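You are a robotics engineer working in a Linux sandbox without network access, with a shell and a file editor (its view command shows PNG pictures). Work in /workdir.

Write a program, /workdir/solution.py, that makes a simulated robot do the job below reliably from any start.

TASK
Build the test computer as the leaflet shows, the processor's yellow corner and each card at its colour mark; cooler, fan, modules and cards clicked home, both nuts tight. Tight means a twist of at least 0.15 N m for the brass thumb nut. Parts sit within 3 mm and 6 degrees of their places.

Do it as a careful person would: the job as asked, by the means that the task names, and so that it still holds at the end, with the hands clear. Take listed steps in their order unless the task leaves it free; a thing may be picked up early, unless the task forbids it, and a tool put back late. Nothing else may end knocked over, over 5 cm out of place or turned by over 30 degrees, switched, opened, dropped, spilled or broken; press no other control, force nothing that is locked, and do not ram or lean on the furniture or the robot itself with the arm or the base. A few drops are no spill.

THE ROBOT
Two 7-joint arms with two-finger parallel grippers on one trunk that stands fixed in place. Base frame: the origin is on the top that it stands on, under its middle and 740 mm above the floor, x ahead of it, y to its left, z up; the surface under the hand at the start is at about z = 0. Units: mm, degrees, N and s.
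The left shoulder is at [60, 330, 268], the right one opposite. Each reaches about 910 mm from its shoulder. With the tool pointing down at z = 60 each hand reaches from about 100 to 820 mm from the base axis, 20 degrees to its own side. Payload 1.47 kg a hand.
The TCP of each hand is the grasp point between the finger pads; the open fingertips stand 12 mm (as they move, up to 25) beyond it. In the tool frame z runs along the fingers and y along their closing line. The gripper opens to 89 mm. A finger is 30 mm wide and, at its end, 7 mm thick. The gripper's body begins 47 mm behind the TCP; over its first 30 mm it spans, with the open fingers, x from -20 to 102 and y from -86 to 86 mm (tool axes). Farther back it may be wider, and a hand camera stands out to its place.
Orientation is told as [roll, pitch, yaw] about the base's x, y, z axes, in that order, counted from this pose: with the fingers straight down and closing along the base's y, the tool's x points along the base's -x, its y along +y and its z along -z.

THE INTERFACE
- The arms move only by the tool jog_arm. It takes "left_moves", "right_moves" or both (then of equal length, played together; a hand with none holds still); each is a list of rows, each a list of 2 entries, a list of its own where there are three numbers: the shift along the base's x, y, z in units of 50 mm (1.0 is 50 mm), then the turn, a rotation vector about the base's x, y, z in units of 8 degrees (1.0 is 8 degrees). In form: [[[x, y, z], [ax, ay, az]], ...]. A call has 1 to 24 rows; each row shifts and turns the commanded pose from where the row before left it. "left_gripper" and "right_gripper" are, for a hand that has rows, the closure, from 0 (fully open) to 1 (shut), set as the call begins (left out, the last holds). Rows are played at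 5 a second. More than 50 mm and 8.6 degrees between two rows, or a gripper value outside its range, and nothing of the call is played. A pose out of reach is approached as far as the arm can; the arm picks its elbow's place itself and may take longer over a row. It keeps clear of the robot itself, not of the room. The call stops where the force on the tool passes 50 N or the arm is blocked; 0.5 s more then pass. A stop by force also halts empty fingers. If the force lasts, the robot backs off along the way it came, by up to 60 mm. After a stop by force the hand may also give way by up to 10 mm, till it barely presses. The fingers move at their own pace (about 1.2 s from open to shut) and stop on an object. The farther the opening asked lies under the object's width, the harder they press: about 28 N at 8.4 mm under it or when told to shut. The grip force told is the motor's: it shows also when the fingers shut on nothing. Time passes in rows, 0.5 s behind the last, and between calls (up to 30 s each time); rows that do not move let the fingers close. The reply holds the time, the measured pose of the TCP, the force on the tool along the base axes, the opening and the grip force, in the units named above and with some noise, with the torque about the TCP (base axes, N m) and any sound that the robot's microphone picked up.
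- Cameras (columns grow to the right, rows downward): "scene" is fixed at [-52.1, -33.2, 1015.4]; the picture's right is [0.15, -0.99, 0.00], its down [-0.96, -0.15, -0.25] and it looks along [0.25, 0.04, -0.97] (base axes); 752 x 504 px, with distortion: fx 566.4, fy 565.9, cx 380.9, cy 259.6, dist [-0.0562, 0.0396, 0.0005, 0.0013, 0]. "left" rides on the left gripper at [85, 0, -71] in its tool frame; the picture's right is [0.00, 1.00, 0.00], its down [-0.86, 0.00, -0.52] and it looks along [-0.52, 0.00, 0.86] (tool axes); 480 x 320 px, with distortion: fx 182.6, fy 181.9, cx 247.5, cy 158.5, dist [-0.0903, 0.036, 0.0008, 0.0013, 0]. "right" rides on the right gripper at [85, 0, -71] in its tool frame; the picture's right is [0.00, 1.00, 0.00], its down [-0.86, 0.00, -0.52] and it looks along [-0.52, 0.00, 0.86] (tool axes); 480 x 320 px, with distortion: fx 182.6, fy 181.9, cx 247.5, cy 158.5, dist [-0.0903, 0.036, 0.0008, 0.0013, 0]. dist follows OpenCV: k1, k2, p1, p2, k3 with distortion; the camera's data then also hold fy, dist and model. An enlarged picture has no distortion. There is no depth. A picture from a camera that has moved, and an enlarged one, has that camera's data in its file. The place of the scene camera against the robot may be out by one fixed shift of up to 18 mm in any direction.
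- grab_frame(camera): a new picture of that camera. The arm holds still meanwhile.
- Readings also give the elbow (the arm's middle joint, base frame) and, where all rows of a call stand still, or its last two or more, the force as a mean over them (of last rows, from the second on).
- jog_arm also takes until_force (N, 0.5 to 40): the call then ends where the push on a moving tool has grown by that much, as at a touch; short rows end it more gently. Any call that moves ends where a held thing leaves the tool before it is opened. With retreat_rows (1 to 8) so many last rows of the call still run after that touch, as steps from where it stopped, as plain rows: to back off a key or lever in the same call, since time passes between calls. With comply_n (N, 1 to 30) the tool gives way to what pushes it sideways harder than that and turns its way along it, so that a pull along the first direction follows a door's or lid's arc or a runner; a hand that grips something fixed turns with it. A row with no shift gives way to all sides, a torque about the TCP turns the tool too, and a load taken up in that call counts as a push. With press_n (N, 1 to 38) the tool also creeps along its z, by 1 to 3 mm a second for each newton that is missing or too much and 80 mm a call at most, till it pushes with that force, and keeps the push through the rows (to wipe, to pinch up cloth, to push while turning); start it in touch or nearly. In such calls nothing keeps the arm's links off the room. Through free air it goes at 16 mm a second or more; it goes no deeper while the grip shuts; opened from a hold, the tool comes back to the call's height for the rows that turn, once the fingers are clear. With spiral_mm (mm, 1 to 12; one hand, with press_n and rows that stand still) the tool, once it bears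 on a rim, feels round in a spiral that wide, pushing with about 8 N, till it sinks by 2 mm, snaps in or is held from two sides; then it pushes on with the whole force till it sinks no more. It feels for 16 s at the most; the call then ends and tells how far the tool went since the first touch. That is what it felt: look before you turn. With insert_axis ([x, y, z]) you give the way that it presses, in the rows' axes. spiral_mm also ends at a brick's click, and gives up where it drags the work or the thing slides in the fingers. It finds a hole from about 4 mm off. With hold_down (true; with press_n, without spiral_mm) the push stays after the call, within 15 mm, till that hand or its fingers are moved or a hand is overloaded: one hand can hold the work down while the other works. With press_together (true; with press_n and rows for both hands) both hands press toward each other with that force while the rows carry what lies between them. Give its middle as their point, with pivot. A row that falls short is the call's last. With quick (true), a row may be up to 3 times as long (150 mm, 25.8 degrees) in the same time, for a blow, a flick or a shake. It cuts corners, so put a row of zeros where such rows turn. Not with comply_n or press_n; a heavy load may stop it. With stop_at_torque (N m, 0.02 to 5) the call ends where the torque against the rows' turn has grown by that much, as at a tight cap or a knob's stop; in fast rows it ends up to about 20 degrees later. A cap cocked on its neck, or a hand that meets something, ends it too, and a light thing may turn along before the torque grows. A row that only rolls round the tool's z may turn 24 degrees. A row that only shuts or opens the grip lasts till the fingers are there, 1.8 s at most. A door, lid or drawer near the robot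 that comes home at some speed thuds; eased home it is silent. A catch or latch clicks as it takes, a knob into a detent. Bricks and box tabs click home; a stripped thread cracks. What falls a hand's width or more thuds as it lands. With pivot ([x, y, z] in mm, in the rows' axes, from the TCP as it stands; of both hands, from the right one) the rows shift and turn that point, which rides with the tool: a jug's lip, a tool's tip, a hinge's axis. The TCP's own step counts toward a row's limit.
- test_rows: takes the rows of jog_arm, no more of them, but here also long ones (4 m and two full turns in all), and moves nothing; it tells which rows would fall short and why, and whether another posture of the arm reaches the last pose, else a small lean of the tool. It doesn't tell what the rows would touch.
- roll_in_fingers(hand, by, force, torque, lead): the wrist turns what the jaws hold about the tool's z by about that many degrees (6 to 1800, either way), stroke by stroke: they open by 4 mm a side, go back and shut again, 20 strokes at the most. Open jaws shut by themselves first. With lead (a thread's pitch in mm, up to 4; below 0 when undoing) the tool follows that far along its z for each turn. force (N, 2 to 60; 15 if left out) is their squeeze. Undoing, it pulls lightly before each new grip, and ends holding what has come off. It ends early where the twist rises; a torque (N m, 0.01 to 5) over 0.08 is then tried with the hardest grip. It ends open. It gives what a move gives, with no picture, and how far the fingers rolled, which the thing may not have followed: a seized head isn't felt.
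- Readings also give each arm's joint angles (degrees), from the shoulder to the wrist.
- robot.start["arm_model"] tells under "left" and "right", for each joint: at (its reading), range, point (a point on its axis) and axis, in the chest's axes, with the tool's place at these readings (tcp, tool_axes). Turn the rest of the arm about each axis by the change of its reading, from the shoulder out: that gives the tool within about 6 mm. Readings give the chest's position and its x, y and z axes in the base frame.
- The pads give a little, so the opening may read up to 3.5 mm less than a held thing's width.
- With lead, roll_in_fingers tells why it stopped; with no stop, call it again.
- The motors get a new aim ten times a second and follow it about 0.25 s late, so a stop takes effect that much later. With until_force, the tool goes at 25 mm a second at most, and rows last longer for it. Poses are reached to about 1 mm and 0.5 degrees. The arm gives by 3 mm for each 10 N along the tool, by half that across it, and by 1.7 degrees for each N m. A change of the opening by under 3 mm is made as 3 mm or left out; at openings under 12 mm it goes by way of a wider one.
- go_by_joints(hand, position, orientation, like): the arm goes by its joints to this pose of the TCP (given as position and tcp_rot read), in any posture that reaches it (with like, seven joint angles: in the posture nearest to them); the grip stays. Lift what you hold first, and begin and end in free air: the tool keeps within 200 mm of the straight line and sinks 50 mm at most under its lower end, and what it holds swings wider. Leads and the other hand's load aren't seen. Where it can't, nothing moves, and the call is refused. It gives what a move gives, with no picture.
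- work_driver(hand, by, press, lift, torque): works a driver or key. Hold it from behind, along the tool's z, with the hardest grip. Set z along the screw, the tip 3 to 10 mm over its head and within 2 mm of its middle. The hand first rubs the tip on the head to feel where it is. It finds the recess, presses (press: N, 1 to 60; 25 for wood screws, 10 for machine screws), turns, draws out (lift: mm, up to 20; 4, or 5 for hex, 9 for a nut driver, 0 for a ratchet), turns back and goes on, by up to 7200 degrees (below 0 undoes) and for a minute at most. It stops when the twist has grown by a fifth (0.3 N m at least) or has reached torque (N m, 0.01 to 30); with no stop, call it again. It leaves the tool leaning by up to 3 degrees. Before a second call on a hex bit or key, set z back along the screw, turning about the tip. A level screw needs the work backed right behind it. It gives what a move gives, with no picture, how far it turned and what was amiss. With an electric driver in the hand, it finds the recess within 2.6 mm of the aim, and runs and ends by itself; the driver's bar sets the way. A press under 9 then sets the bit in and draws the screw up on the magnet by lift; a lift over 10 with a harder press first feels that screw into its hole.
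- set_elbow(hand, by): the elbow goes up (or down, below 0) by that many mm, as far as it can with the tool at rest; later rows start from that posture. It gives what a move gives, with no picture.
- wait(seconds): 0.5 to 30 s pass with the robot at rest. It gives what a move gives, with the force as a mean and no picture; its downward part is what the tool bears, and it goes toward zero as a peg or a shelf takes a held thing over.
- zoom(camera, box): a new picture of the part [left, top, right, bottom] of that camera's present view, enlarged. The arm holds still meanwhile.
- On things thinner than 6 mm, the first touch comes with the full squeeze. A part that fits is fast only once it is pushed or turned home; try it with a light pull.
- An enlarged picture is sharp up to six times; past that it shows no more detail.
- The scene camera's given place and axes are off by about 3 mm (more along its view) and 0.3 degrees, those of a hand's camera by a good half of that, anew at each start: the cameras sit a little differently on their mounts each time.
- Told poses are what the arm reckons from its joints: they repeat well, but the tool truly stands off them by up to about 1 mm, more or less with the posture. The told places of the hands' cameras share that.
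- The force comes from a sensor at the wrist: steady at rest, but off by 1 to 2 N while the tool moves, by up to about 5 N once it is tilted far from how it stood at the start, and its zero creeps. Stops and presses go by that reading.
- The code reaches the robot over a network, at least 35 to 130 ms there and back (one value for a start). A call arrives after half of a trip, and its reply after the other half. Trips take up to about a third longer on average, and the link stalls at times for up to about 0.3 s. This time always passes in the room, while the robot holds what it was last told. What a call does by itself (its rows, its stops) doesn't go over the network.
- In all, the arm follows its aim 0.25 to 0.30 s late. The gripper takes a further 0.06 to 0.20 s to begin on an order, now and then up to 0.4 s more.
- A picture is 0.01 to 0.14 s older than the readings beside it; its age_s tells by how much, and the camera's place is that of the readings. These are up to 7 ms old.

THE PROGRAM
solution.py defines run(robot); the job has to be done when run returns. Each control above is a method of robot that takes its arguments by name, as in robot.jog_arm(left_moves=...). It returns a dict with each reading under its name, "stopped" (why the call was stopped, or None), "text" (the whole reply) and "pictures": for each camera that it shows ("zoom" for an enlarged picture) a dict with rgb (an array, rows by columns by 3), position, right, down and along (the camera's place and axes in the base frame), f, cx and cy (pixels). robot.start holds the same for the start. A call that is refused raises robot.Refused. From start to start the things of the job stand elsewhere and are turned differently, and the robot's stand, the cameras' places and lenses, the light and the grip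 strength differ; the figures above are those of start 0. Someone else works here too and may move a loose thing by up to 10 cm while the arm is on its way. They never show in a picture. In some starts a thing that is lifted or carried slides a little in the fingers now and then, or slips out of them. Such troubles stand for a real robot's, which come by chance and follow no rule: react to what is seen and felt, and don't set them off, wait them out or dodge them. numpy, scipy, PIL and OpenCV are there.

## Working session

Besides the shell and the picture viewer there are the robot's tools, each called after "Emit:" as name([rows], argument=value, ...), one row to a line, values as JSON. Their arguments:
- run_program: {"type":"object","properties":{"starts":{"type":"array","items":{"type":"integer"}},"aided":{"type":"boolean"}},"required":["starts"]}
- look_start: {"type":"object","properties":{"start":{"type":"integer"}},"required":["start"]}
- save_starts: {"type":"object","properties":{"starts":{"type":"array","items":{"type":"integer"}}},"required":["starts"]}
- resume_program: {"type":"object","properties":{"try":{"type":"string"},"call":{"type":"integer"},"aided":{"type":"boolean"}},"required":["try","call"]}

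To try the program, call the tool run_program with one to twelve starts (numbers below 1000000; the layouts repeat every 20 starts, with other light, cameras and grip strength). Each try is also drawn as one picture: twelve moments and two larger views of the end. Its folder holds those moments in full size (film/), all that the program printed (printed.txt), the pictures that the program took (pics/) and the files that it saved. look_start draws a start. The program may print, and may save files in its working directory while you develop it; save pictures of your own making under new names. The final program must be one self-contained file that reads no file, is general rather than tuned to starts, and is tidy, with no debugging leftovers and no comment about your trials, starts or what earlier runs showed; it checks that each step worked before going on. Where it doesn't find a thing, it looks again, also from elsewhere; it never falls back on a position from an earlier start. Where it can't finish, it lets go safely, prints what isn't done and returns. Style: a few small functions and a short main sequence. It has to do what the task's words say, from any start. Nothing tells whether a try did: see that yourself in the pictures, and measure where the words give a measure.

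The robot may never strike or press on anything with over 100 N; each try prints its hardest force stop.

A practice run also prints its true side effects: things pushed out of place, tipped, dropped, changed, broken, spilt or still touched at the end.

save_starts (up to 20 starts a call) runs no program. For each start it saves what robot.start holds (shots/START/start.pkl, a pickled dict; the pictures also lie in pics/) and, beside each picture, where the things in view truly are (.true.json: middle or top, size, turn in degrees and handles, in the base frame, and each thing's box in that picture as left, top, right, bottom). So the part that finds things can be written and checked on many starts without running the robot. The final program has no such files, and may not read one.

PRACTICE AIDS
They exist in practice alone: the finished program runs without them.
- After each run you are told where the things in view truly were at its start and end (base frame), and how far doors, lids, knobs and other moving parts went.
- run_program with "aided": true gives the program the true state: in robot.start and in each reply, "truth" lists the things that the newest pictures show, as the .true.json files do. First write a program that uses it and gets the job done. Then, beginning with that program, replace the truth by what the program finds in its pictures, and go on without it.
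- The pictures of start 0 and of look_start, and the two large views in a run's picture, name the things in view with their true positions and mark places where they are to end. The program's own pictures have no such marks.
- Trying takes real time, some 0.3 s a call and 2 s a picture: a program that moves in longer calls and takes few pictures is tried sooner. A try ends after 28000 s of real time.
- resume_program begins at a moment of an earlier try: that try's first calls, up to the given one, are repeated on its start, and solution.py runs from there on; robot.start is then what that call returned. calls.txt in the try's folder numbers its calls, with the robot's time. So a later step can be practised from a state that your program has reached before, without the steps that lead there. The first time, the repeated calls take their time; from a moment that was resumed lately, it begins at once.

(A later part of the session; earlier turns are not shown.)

View /workdir/v/a.png

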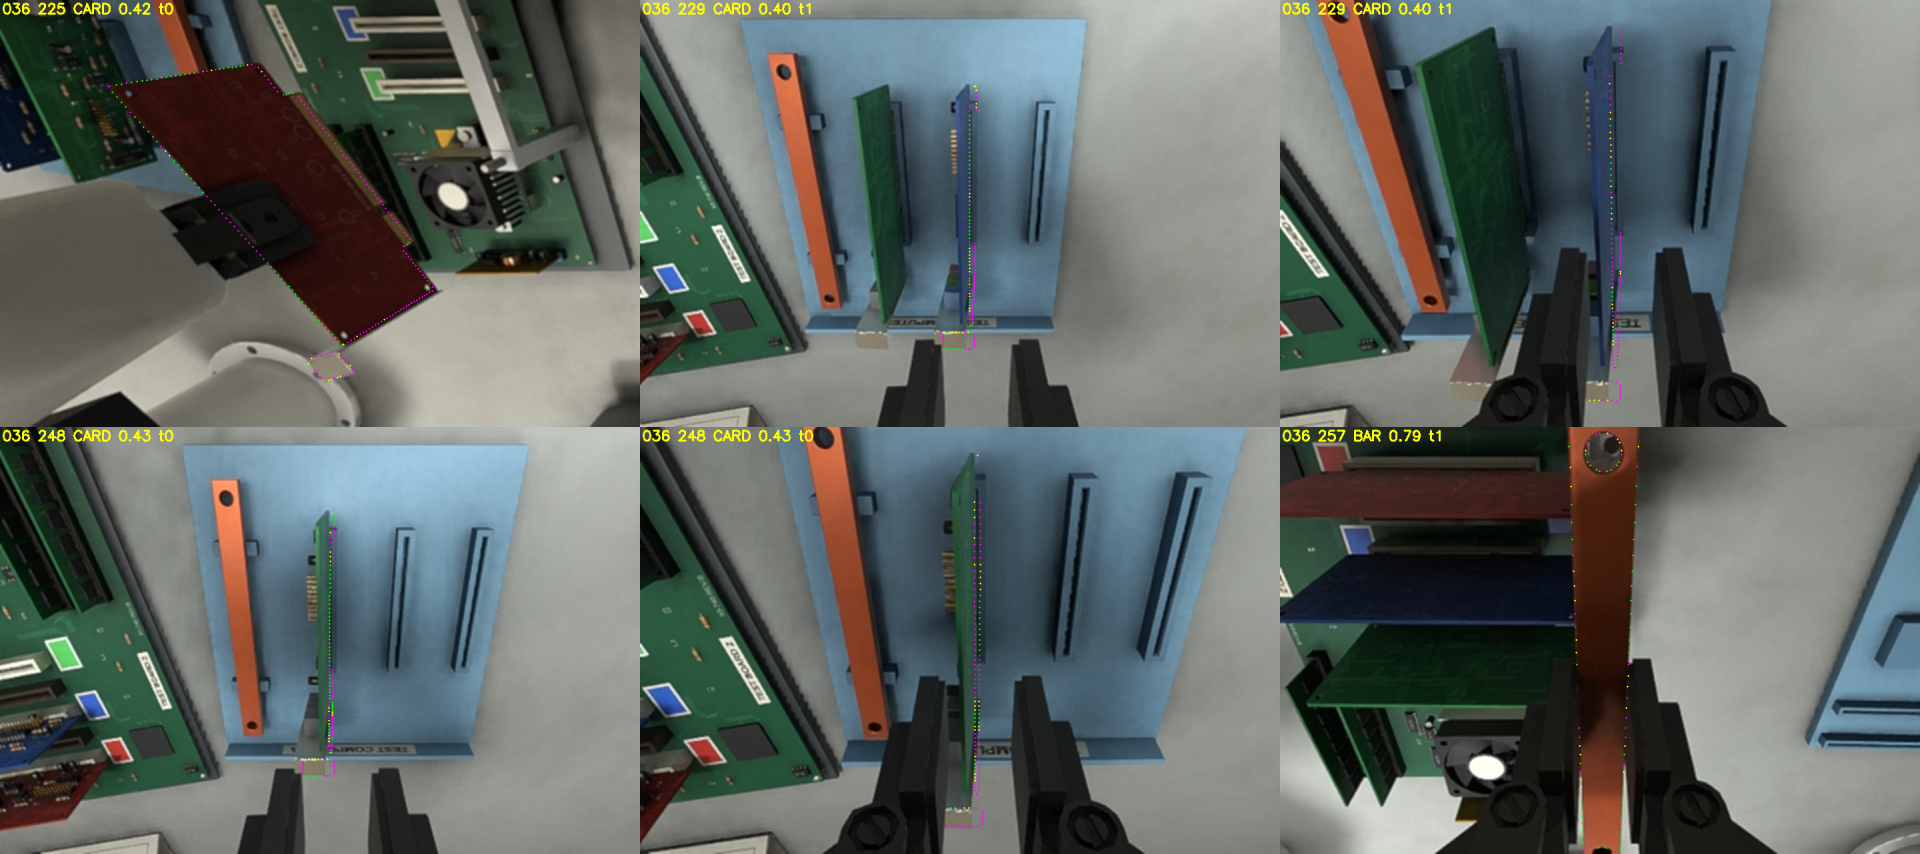

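```bash
cd /workdir; ls; ls dev; wc -l src/* 2>/dev/null
```

```text
dev
pics
runs
shots
solution.py
src
start0
tools.py
v
all14.pkl
all14b.pkl
armviz.py
armviz2.py
armviz3.py
armviz4.py
b2.py
b3.py
b4.py
b5.py
b6.py
ba.py
bench.pkl
bench.py
build.py
ch14.pkl
chip14.pkl
d1.py
d2.py
d3.py
d4.py
d5.py
d6.py
dims.py
dv.py
ed.py
exp1.py
exp2.py
exp3.py
exp4.py
f1.py
g0.py
g1.py
g2.py
g3.py
g4.py
kin.py
l.sh
log.py
m1.py
m10.py
m11.py
m2.py
m3.py
m4.py
m5.py
m6.py
m7.py
m8.py
m9.py
meas.py
mkbench.py
old_h_skills.txt
pq.sh
pr.sh
pt.sh
ring.py
s1.py
s2.py
show.py
sum.py
survey14.pkl
survey14b.pkl
sv.py
t1.py
t2.py
t3.py
t4.py
t5.py
t6.py
t7.py
truthroom.py
x1.py
x2.py
x3.py
x4.py
x5.py
x6.py
x7.py
y1.py
y2.py
y3.py
  109 src/a_geometry.py
  155 src/b_shapes.py
  132 src/c_arm.py
  220 src/d_vision.py
  220 src/e_motion.py
  130 src/f_room.py
  278 src/g_finding.py
  125 src/h_taking.py
  149 src/i_fitting.py
   64 src/j_main.py
 1582 total
```

```bash
cd /workdir; cat src/a_geometry.py src/b_shapes.py src/c_arm.py
```

```text
"""Builds the test computer in the leaflet's order. Lengths are in mm, angles in degrees."""
import itertools
from collections import namedtuple
from dataclasses import dataclass
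from operator import itemgetter

import cv2
import numpy as np
from scipy.linalg import eigh
from scipy.ndimage import gaussian_filter, gaussian_filter1d
from scipy.spatial.transform import Rotation


class Trouble(Exception):
    """A step did not work."""


# ---------------------------------------------------------------- geometry

def frame(place=(0, 0, 0), turn=(0, 0, 0)):
    """A 4x4 pose from a position and a rotation vector."""
    pose = np.eye(4)
    pose[:3, :3] = Rotation.from_rotvec(np.array(turn, float), degrees=True).as_matrix()
    pose[:3, 3] = place
    return pose


def upright(x, y, z, yaw=0):
    return frame((x, y, z), (0, 0, yaw))


def raised(pose, height):
    return frame((0, 0, height)) @ pose


def backed(tool, distance):
    """The tool drawn back, as nearly upward as the plane of its pads allows."""
    return frame(distance * unit(UP - tool[2, 1] * tool[:3, 1])) @ tool


def apply(pose, points):
    return np.asarray(points, float) @ pose[:3, :3].T + pose[:3, 3]


def turn_between(start, end):
    return Rotation.from_matrix(end[:3, :3] @ start[:3, :3].T).as_rotvec(degrees=True)


def yaw_of(pose):
    return np.degrees(np.arctan2(pose[1, 0], pose[0, 0]))


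def tilt_of(pose):
    return np.degrees(np.arccos(np.clip(pose[2, 2], -1, 1)))


def unit(vectors):
    return vectors / np.maximum(np.linalg.norm(vectors, axis=-1, keepdims=True), 1e-9)


def box(x, y, z):
    """A box from its three spans, as a row of middle and half sizes."""
    spans = np.array([x, y, z], float)
    return np.r_[spans.mean(1), np.abs(spans[:, 1] - spans[:, 0]) / 2]


def skin(boxes, step):
    """Points spread over the faces of boxes."""
    points = []
    for row in boxes:
        axes = [np.linspace(-1, 1, int(np.ceil(2 * half / step)) + 1) for half in row[3:]]
        grid = np.stack(np.meshgrid(*axes), -1).reshape(-1, 3)
        points.append(row[:3] + row[3:] * grid[np.abs(grid).max(1) == 1])
    return np.concatenate(points)


def distance_to(solids, points):
    """Signed distance from each point to the nearest of solids, a list of (pose, boxes)."""
    nearest = np.full(points.shape[:-1], 1e3)
    for pose, boxes in solids:
        out = np.abs(apply(inv(pose), points)[..., None, :] - boxes[:, :3]) - boxes[:, 3:]
        distance = np.linalg.norm(np.maximum(out, 0), axis=-1) + np.minimum(out.max(-1), 0)
        nearest = np.minimum(nearest, distance.min(-1))
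    return nearest


def near(solids, point, reach):
    """Those boxes of the solids that come within reach of the point."""
    kept = [(pose, boxes[(np.abs(apply(inv(pose), point) - boxes[:, :3]) - boxes[:, 3:]).max(1) < reach])
            for pose, boxes in solids]
    return [solid for solid in kept if len(solid[1])]


def hidden_by(solids, eye, points):
    """Which points the solids hide from an eye."""
    hidden = np.zeros(len(points), bool)
    for pose, boxes in solids:
        origin = apply(inv(pose), eye) - boxes[:, :3]
        ray = (points - eye) @ pose[:3, :3]
        ray = np.where(np.abs(ray) < 1e-9, 1e-9, ray)[:, None]
        half = np.maximum(boxes[:, 3:] - 0.3, 0.05)
        ends = np.stack([(-half - origin) / ray, (half - origin) / ray])
        enter, leave = ends.min(0).max(-1), ends.max(0).min(-1)
        hidden |= ((enter < leave) & (enter < 1) & (enter > 0)).any(1)
    return hidden


inv, by_worth = np.linalg.inv, itemgetter(0)
UP, DOWN = np.array([0., 0, 1]), frame(turn=(0, 180, 0))    # a direction, and the tool's pose as it points down


# ---------------------------------------------------------------- shapes

NO_FACE = np.zeros(3)


def edge(start, end, faces=(UP, NO_FACE), sign=0, pitch=3):
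    """Samples of an edge: point, direction, the faces to its left and right, and +1 if the left one is brighter.

    An edge counts where just one of its two faces is turned to the camera, so one with a single face is a marking.
    """
    start, end = np.array(start, float), np.array(end, float)
    count = max(round(np.linalg.norm(end - start) / pitch), 2)
    return np.array([[*point, *unit(end - start), *faces[0], *faces[1], sign]
                     for point in np.linspace(start, end, count + 2)[1:-1]])


def rectangle(x, y, half_x, half_y):
    return np.array([(-1, -1), (1, -1), (1, 1), (-1, 1)]) * (half_x, half_y) + (x, y)


def circle(x, y, radius, sides=12):
    angles = np.arange(sides) * 2 * np.pi / sides
    return np.c_[np.cos(angles), np.sin(angles)] * radius * (1 + 4.4 / sides ** 2) + (x, y)


def marking(corners, z, sign, pitch=3):
    """The border of a flat patch that is brighter (+1) or darker (-1) than what is round it."""
    return np.concatenate([edge((*a, z), (*b, z), sign=sign, pitch=pitch)
                           for a, b in zip(corners, np.roll(corners, -1, 0))])


def brows(corners, z, pitch=3):
    """The edges where the top of an upright prism meets its visible, darker sides."""
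    return np.concatenate([edge((*a, z), (*b, z), (np.cross(unit(np.r_[b - a, 0]), UP), NO_FACE), 1, pitch)
                           for a, b in zip(corners, np.roll(corners, -1, 0))])


def outline(corners, low, high, sign=0, pitch=3, foot=True, top=True):
    """The silhouette of an upright prism: that of its top, and that of its sides and foot."""
    following = np.roll(corners, -1, 0)
    sides = np.cross(unit(np.c_[following - corners, np.zeros(len(corners))]), UP)
    edges = []
    for k, (a, b) in enumerate(zip(corners, following)):
        if top:
            edges.append(edge((*a, high), (*b, high), (UP, sides[k]), sign, pitch))
        if foot:
            edges.append(edge((*a, low), (*b, low), (sides[k], -UP), sign, pitch))
            edges.append(edge((*a, low), (*a, high), (sides[k - 1], sides[k]), sign, pitch))
    return np.concatenate(edges)


def turned(edges, pose):
    return np.c_[apply(pose, edges[:, :3]), (edges[:, 3:12].reshape(-1, 3) @ pose[:3, :3].T).reshape(-1, 9), edges[:, 12]]


def underside(corners, z, sign=0):
    """A marking that shows from below."""
    return turned(marking(corners * (1, -1), -z, sign), frame(turn=(180, 0, 0)))


def block(x, y, half_x, half_y, low, high):
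    return box((x - half_x, x + half_x), (y - half_y, y + half_y), (low, high))


class Shape:
    def __init__(self, boxes, edges):
        self.boxes, self.edges = np.array(boxes), np.concatenate(edges)
        self.skin = skin(self.boxes, 8)
        self.hull = np.r_[self.skin, self.edges[:, :3]]
        self.middle = (self.skin.min(0) + self.skin.max(0)) / 2
        self.radius = np.linalg.norm(self.skin - self.middle, axis=1).max()


SOCKET, REGULATOR_SLOT = (55.8, 25.25), (121.95, 25.25)
MEMORY_SLOTS = (69.85, -61.9), (69.85, -85.95)
CARD_SLOTS = (-95.4, 15.25), (-54.72, 15.25), (-14.05, 15.25)
CARD_SEATS = [(x, 20.75, 90.5) for x, _ in CARD_SLOTS]
POSTS = (20.3, 25.25), (91.3, 25.25)
STUDS = (-120.6, 90.7), (23.5, 90.7)
MARKS = [rectangle(x, -39.85, 11.15, 8.13) for x, _ in CARD_SLOTS]

CHASSIS = Shape(
    [block(0, 0, 142, 105, 0, 8), block(0, -10, 138, 90, 8, 15), block(*SOCKET, 22.9, 22.9, 15, 24),
     block(*REGULATOR_SLOT, 4.3, 33.7, 15, 24.2), block(-48.5, 91.2, 79.4, 6.9, 90, 96.7)]
    + [block(*slot, 55.75, 4.2, 15, 23.1) for slot in MEMORY_SLOTS]
    + [block(x, 15.25, 4.65, 44, 15, 29) for x in np.linspace(-95.4, -14.05, 5)]
    + [block(*post, 5.5, 5.5, 15, 28.2) for post in POSTS]
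    + [block(*stud, half, half, 8, top) for stud in STUDS for half, top in ((7, 98.5), (2.2, 118))],
    [marking(mark, 14.92, 1, 4) for mark in MARKS]
    + [marking(rectangle(-45.3, -91.8, 22.1, 3.6), 14.92, 1, 5),
       marking(np.array([(19.8, -10.7), (36.2, -10.7), (19.8, 5.7)]), 14.92, 1),
       marking(rectangle(*SOCKET, 18.05, 18.05), 24, -1, 4),
       outline(rectangle(-92.5, -69.9, 13.45, 13.45), 15, 16.3, 0, 6, False),
       outline(rectangle(0, -10, 138, 90), 8, 15, 0, 12, False), outline(rectangle(0, 0, 142, 105), 0, 7.7, 0, 12),
       outline(rectangle(*REGULATOR_SLOT, 4.3, 33.7), 15, 24.25, 0, 4, False),
       outline(rectangle(-48.5, 91.2, 79.4, 6.9), 90, 96.7, 0, 6, False)]
    + [outline(circle(*stud, 2.95), 107, 116, 0, 1.5) for stud in STUDS]
    + [outline(rectangle(*slot, 55.75, 4.17), 15, 23.1, 0, 5, False) for slot in MEMORY_SLOTS]
    + [outline(rectangle(*slot, 4.65, 44.05), 15, 29, 1, 5, False) for slot in CARD_SLOTS])


def tray(depth, rests):
    """A holder with its back wall and its rests, each given by middle, half sizes and height."""
    rests = [(0, depth - 2.7, 95, 1.7, 28)] + rests
    return Shape([block(0, 0, 95, depth, 0, 10)] + [block(*rest[:4], 10, rest[4]) for rest in rests],
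                 [outline(rectangle(0, 0, 95, depth), 0, 10, 0, 6), outline(rectangle(*rests[0][:4]), 10, 28, 0, 8, False)]
                 + [brows(rectangle(*rest[:4]), rest[4], 5) for rest in rests])


CHIP_HOLDER = tray(110, [(-60, -10, 17, 17, 20), (-45, 62, 22, 22, 21), (12, -10, 15, 15, 14), (70, 58, 3.9, 34, 17.5),
                         (-35, -66, 55.5, 3.9, 16), (-35, -98, 55.5, 3.9, 16)])
CARD_HOLDER = tray(100, [(x, -14, 4.8, 44.4, 21.6) for x in (-75, -30, 15)] + [(70, y, 13, 4, 19) for y in (-48, 42)])

PROCESSOR = Shape(
    [block(0, 0, 22.5, 22.5, 0, 2.6), block(0, 0, 13.7, 13.7, 2.6, 4.6)],
    [outline(np.array([(-22.5, -15.6), (-15.6, -22.5), (22.5, -22.5), (22.5, 22.5), (-22.5, 22.5)]), 0, 2.6, 0, 3, False),
     underside(rectangle(0, 0, 22.5, 22.5), 0),
     marking(rectangle(0, 0, 13.7, 13.7), 4.6, 1, 2.5), edge((-6.4, -22.5, 2.6), (-22.5, -6.4, 2.6), sign=1, pitch=1.5)])
COOLER = Shape(
    [block(0, 0, 25.8, 26, 0, 5), block(0, 0, 40.5, 5.75, 0, 3.4)] + [block(x, 0, 0.78, 26, 5, 30) for x in range(-25, 26, 5)]
    + [block(x, 0, 2.4, 2.4, -9, 7.6) for x in (-35.5, 35.5)]
    + [block(*pin, 1, 1, 30, 37) for pin in rectangle(0, 0, 20, 20)],
    [edge((x + 0.78 * k, -26 * k, 30), (x + 0.78 * k, 26 * k, 30), sign=1, pitch=12)
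     for x in range(-25, 26, 5) for k in (-1, 1)]
    + [outline(rectangle(0, 0, 25.8, 26), 0, 30, 0, 4), outline(rectangle(0, 0, 40.5, 5.75), 0, 3.4, 0, 2)]
    + [outline(circle(x, 0, 3.5, 8), 3.4, 7.6, 0, 3, False) for x in (-35.5, 35.5)])
FAN = Shape(
    [block(0, 0, 25, 25, 0, 12)],
    [outline(np.array([(-22, -25), (22, -25), (25, -22), (25, 22), (22, 25), (-22, 25), (-25, 22), (-25, -22)]),
             0, 12, -1), marking(circle(0, 0, 9.55, 20), 12.2, 1)])


def board(half, height, tongue, foot, boxes, edges=()):
    """A circuit board that runs along y and hangs from its top edge, with a tongue between two y."""
    first, last = tongue
    corners = np.array([(half, 0), (-half, 0), (-half, -height), (first, -height), (first, -foot), (last, -foot),
                        (last, -height), (half, -height)])
    return Shape([block(0, 0, 0.8, half, -height, 0), box((-0.8, 0.8), tongue, (-foot, -height)), *boxes],
                 [turned(outline(corners, -0.8, 0.8, 0, 2), frame(turn=np.full(3, 120 / 3 ** 0.5))), *edges])


REGULATOR = board(33, 37, (-30, 30), 42, [block(-4.5, 0, 4, 30, -34, -17)])
MEMORY = board(54, 26, (-52, 52), 31, [block(0, 0, 1.8, 50, -24, -12)])
CARD = board(60, 62, (-45.5, 34.5), 70,
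             [block(5, 0, 4, 58, -60, -20), block(6.7, 60.7, 9, 0.5, -62, 6.5), block(6.7, 66.3, 9, 6, 5.5, 6.5)],
             [marking(rectangle(6.7, 66.3, 9, 6), 6.5, 0, 2)])
BAR = Shape(
    [block(0, 0, 81, 7, 0, 8)],
    [outline(rectangle(0, 0, 81, 7), 0, 8, 0, 4)] + [marking(circle(x, 0, 3.75, 10), 8, 0) for x in (-72, 72)])
NUT = Shape(
    [block(0, 0, 10.4, 6, 5, 15), block(0, 0, 6, 10.4, 5, 15), block(0, 0, 4, 4, 0, 5)],
    [outline(circle(0, 0, 11.8, 24), 5, 14.6), outline(circle(0, 0, 6, 12), 0, 5, top=False),
     marking(circle(0, 0, 3.25), 15, -1), underside(circle(0, 0, 3.25), 0, -1)])


# ---------------------------------------------------------------- the robot's shape and reach

def fingertip(gap):
    """How far the fingertips stand beyond the TCP at this opening."""
    return np.sqrt(55 ** 2 - (gap / 2 - 9) ** 2) - 29.8


def hand_boxes(gap):
    tip, boxes = fingertip(gap), []
    for side in (-1, 1):
        for half_x, inner, outer, low, high in ((16, 0, 7, 0, 41), (9, 7, 14, 9, 50), (16, 0, 22, 41, 72),
                                                (7, 22, 36, 52, 85), (7, 36, 50, 61, 95)):
            boxes.append(box((-half_x, half_x), side * (gap / 2 + np.array([inner, outer])), (tip - low, tip - high)))
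    return np.array(boxes + [box((-27, 27), (-52, 52), (-47, -150)), box((-52, -27), (-18, 18), (-78, -130)),
                             box((70, 106), (-14, 14), (-62, -100)), box((27, 70), (-7, 7), (-90, -125))])


def finger_edges(side, gap=88.8):
    """The silhouette of an open finger as the hand's own camera sees it."""
    pad, tip = side * gap / 2, fingertip(gap)
    lines = (((16, pad + 7.4 * side, tip - 4), (16, pad + 7.4 * side, tip - 17)),
             ((15, pad + 3 * side, tip - 1), (15, pad + 6 * side, tip - 1)),
             ((-10, pad, tip - 1.6), (10, pad, tip - 1.6)), ((-14, pad, tip - 22), (-14, pad, tip - 6)))
    return np.concatenate([edge(*line, ((1, 0, 0), NO_FACE), side, 1) for line in lines])


FINGERS = Shape([block(0, 0, 1, 1, -1, 1)], [finger_edges(-1), finger_edges(1)])
# The back of a finger that holds a board, as it is seen from the tool's +y or -y.
FINGER_BACKS = Shape([block(0, 0, 1, 1, -1, 1)], [
    edge((x0, 7.8 * side, z0), (x1, 7.8 * side, z1), ((0, side, 0), NO_FACE), 0, 1) for side in (-1, 1)
    for x0, z0, x1, z1 in ((-16, -12, -16, 21), (-12, 25.3, 12, 25.3), (16, 21, 16, -12))])


def rod(link, start, end, radius, count=2):
    return [(link, *point, radius) for point in np.linspace(start, end, count)]


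# Balls (link, x, y, z, radius) that fill the right arm as it points straight up; the left is its mirror image.
ARM_BALLS = np.array(
    rod(0, (0, 0, 40), (0, 0, 200), 50, 4) + rod(0, (0, -5, 268), (0, 20, 268), 52)
    + rod(1, (0, 80, 268), (0, 70, 370), 55) + rod(1, (0, 30, 410), (0, 0, 470), 50)
    + rod(2, (10, 0, 510), (52, 0, 561), 50) + rod(3, (52, -70, 561), (-15, -70, 575), 56)
    + rod(3, (-25, -45, 640), (-25, 0, 730), 52, 3) + rod(4, (-25, 20, 810), (-25, 55, 900), 42)
    + rod(5, (-25, 0, 903), (-101, 0, 903), 46) + rod(5, (-101, 0, 950), (-101, 0, 1000), 44)
    + rod(6, (-101, -22, 1060), (-101, 22, 1060), 40) + rod(6, (-189, 0, 1069), (-150, 0, 1042), 22)
    + rod(6, (-101, -45, 1105), (-101, 45, 1105), 28, 3) + rod(6, (-101, -15, 1155), (-101, 15, 1155), 22))
POLE_BALLS = np.array(rod(0, (2, 0, 120), (-70, 0, 450), 20, 12) + rod(0, (-70, 0, 480), (-120, 0, 900), 45, 8))
STAND = (np.eye(4), np.array([box((-112, 75), (-27, 27), (82, 106)), block(0, 0, 42, 42, 0, 82),
                              block(0, 0, 62, 35, 0, 10)]))
COLUMNS = [(upright(60, y, 0, yaw), np.array([block(0, 0, 60, 25, 0, 12), block(0, 0, 48, 20, 0, 300)]))
           for y in (-330, 330) for yaw in (0, 45, 90, 135)]
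WALL_Y = -505


def ball_gaps(first, first_radii, second, second_radii):
    apart = np.linalg.norm(first[..., :, None, :] - second[..., None, :, :], axis=-1)
    return (apart - first_radii[:, None] - second_radii).min((-1, -2))


class Chain:
    """The kinematics of one arm, for many postures at once."""

    def __init__(self, start, side):
        model = start['arm_model'][side]
        self.mirror = 1 if side == 'right' else -1
        self.rest, self.limits = np.array(model['at']), np.array(model['range'])
        self.axes = unit(np.array(model['axis']))
        self.points = np.array(model['point']) + start['chest position']
        self.tcp = frame(np.array(model['tcp']) + start['chest position'])
        self.tcp[:3, :3] = np.array(model['tool_axes']).T
        self.owner, self.radii = ARM_BALLS[:, 0].astype(int), ARM_BALLS[:, 4]
        straight = ARM_BALLS[:, 1:4] * (1, self.mirror, 1) + (*self.points[0, :2], 0)
        back = inv(self.links(np.zeros((1, 7)))[0])
        self.centres = np.array([(*apply(back[link], point), 1) for link, point in zip(self.owner, straight)])

    def links(self, joints):
        turns = (joints - self.rest)[..., None] * self.axes
        spins = Rotation.from_rotvec(turns.reshape(-1, 3), degrees=True).as_matrix().reshape(-1, 7, 3, 3)
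        links = np.tile(np.eye(4), (len(joints), 7, 1, 1))
        links[..., :3, :3] = spins
        links[..., :3, 3] = self.points - np.einsum('nkij,kj->nki', spins, self.points)
        for k in range(1, 7):
            links[:, k] = links[:, k - 1] @ links[:, k]
        return links

    def tools(self, joints):
        return self.links(joints)[:, 6] @ self.tcp

    def balls(self, joints):
        return np.einsum('nkij,kj->nki', self.links(joints)[:, self.owner, :3], self.centres)

    def solve(self, goal, joints, rounds=30):
        """Takes each posture the shortest way to the goal; tells which got there."""
        joints = joints.copy()
        for _ in range(rounds):
            links = self.links(joints)
            tools = links[:, 6] @ self.tcp
            turn = Rotation.from_matrix(goal[:3, :3] @ tools[:, :3, :3].transpose(0, 2, 1)).as_rotvec()
            error = np.c_[(goal[:3, 3] - tools[:, :3, 3]) / 300, turn]
            axes = np.einsum('nkij,kj->nki', links[..., :3, :3], self.axes)
            points = np.einsum('nkij,kj->nki', links[..., :3, :3], self.points) + links[..., :3, 3]
            slopes = np.concatenate([np.cross(axes, tools[:, None, :3, 3] - points) / 300, axes], -1)
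            square = slopes.transpose(0, 2, 1) @ slopes + 3e-4 * np.eye(6)
            step = np.degrees(slopes @ np.linalg.solve(square, error[..., None]))[..., 0]
            joints += step * 25 / np.maximum(np.abs(step).max(1, keepdims=True), 25)
        return joints, np.abs(error).max(1) < 2e-3

    def postures(self, goal):
        """Elbow-up postures at the goal."""
        out = goal[:2, 3] - self.points[0, :2]
        bearing = np.degrees(np.arctan2(out[1], out[0]))
        seeds = []
        for swivel, lean in itertools.product(range(-75, 76, 15), (-30, 20)):
            spin = self.mirror * (bearing - yaw_of(goal @ DOWN))
            seeds.append([self.mirror * bearing - swivel, lean, swivel, 120, 0, 65, spin % 360 - 180])
        joints, reached = self.solve(goal, np.array(seeds, float))
        joints[:, 4::2] = (joints[:, 4::2] + 180) % 360 - 180
        return joints[reached & (np.abs(joints[:, 2]) < 100) & (joints[:, 5] > 15)]

    def slack(self, joints):
        """Degrees left before any joint's end."""
        return np.minimum(joints - self.limits[:, 0], self.limits[:, 1] - joints).min(1)

    def own_clearance(self, balls):
        """How far the arm keeps from itself and from the camera's pole."""
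        low, high, hand = self.owner <= 1, self.owner >= 4, self.owner == 6
        middle = (self.owner == 2) | (self.owner == 3)
        return np.min([ball_gaps(balls[:, high], self.radii[high], balls[:, low], self.radii[low]),
                       ball_gaps(balls[:, hand], self.radii[hand], balls[:, middle], self.radii[middle]),
                       ball_gaps(balls, self.radii, POLE_BALLS[:, 1:4], POLE_BALLS[:, 4])], 0)
```

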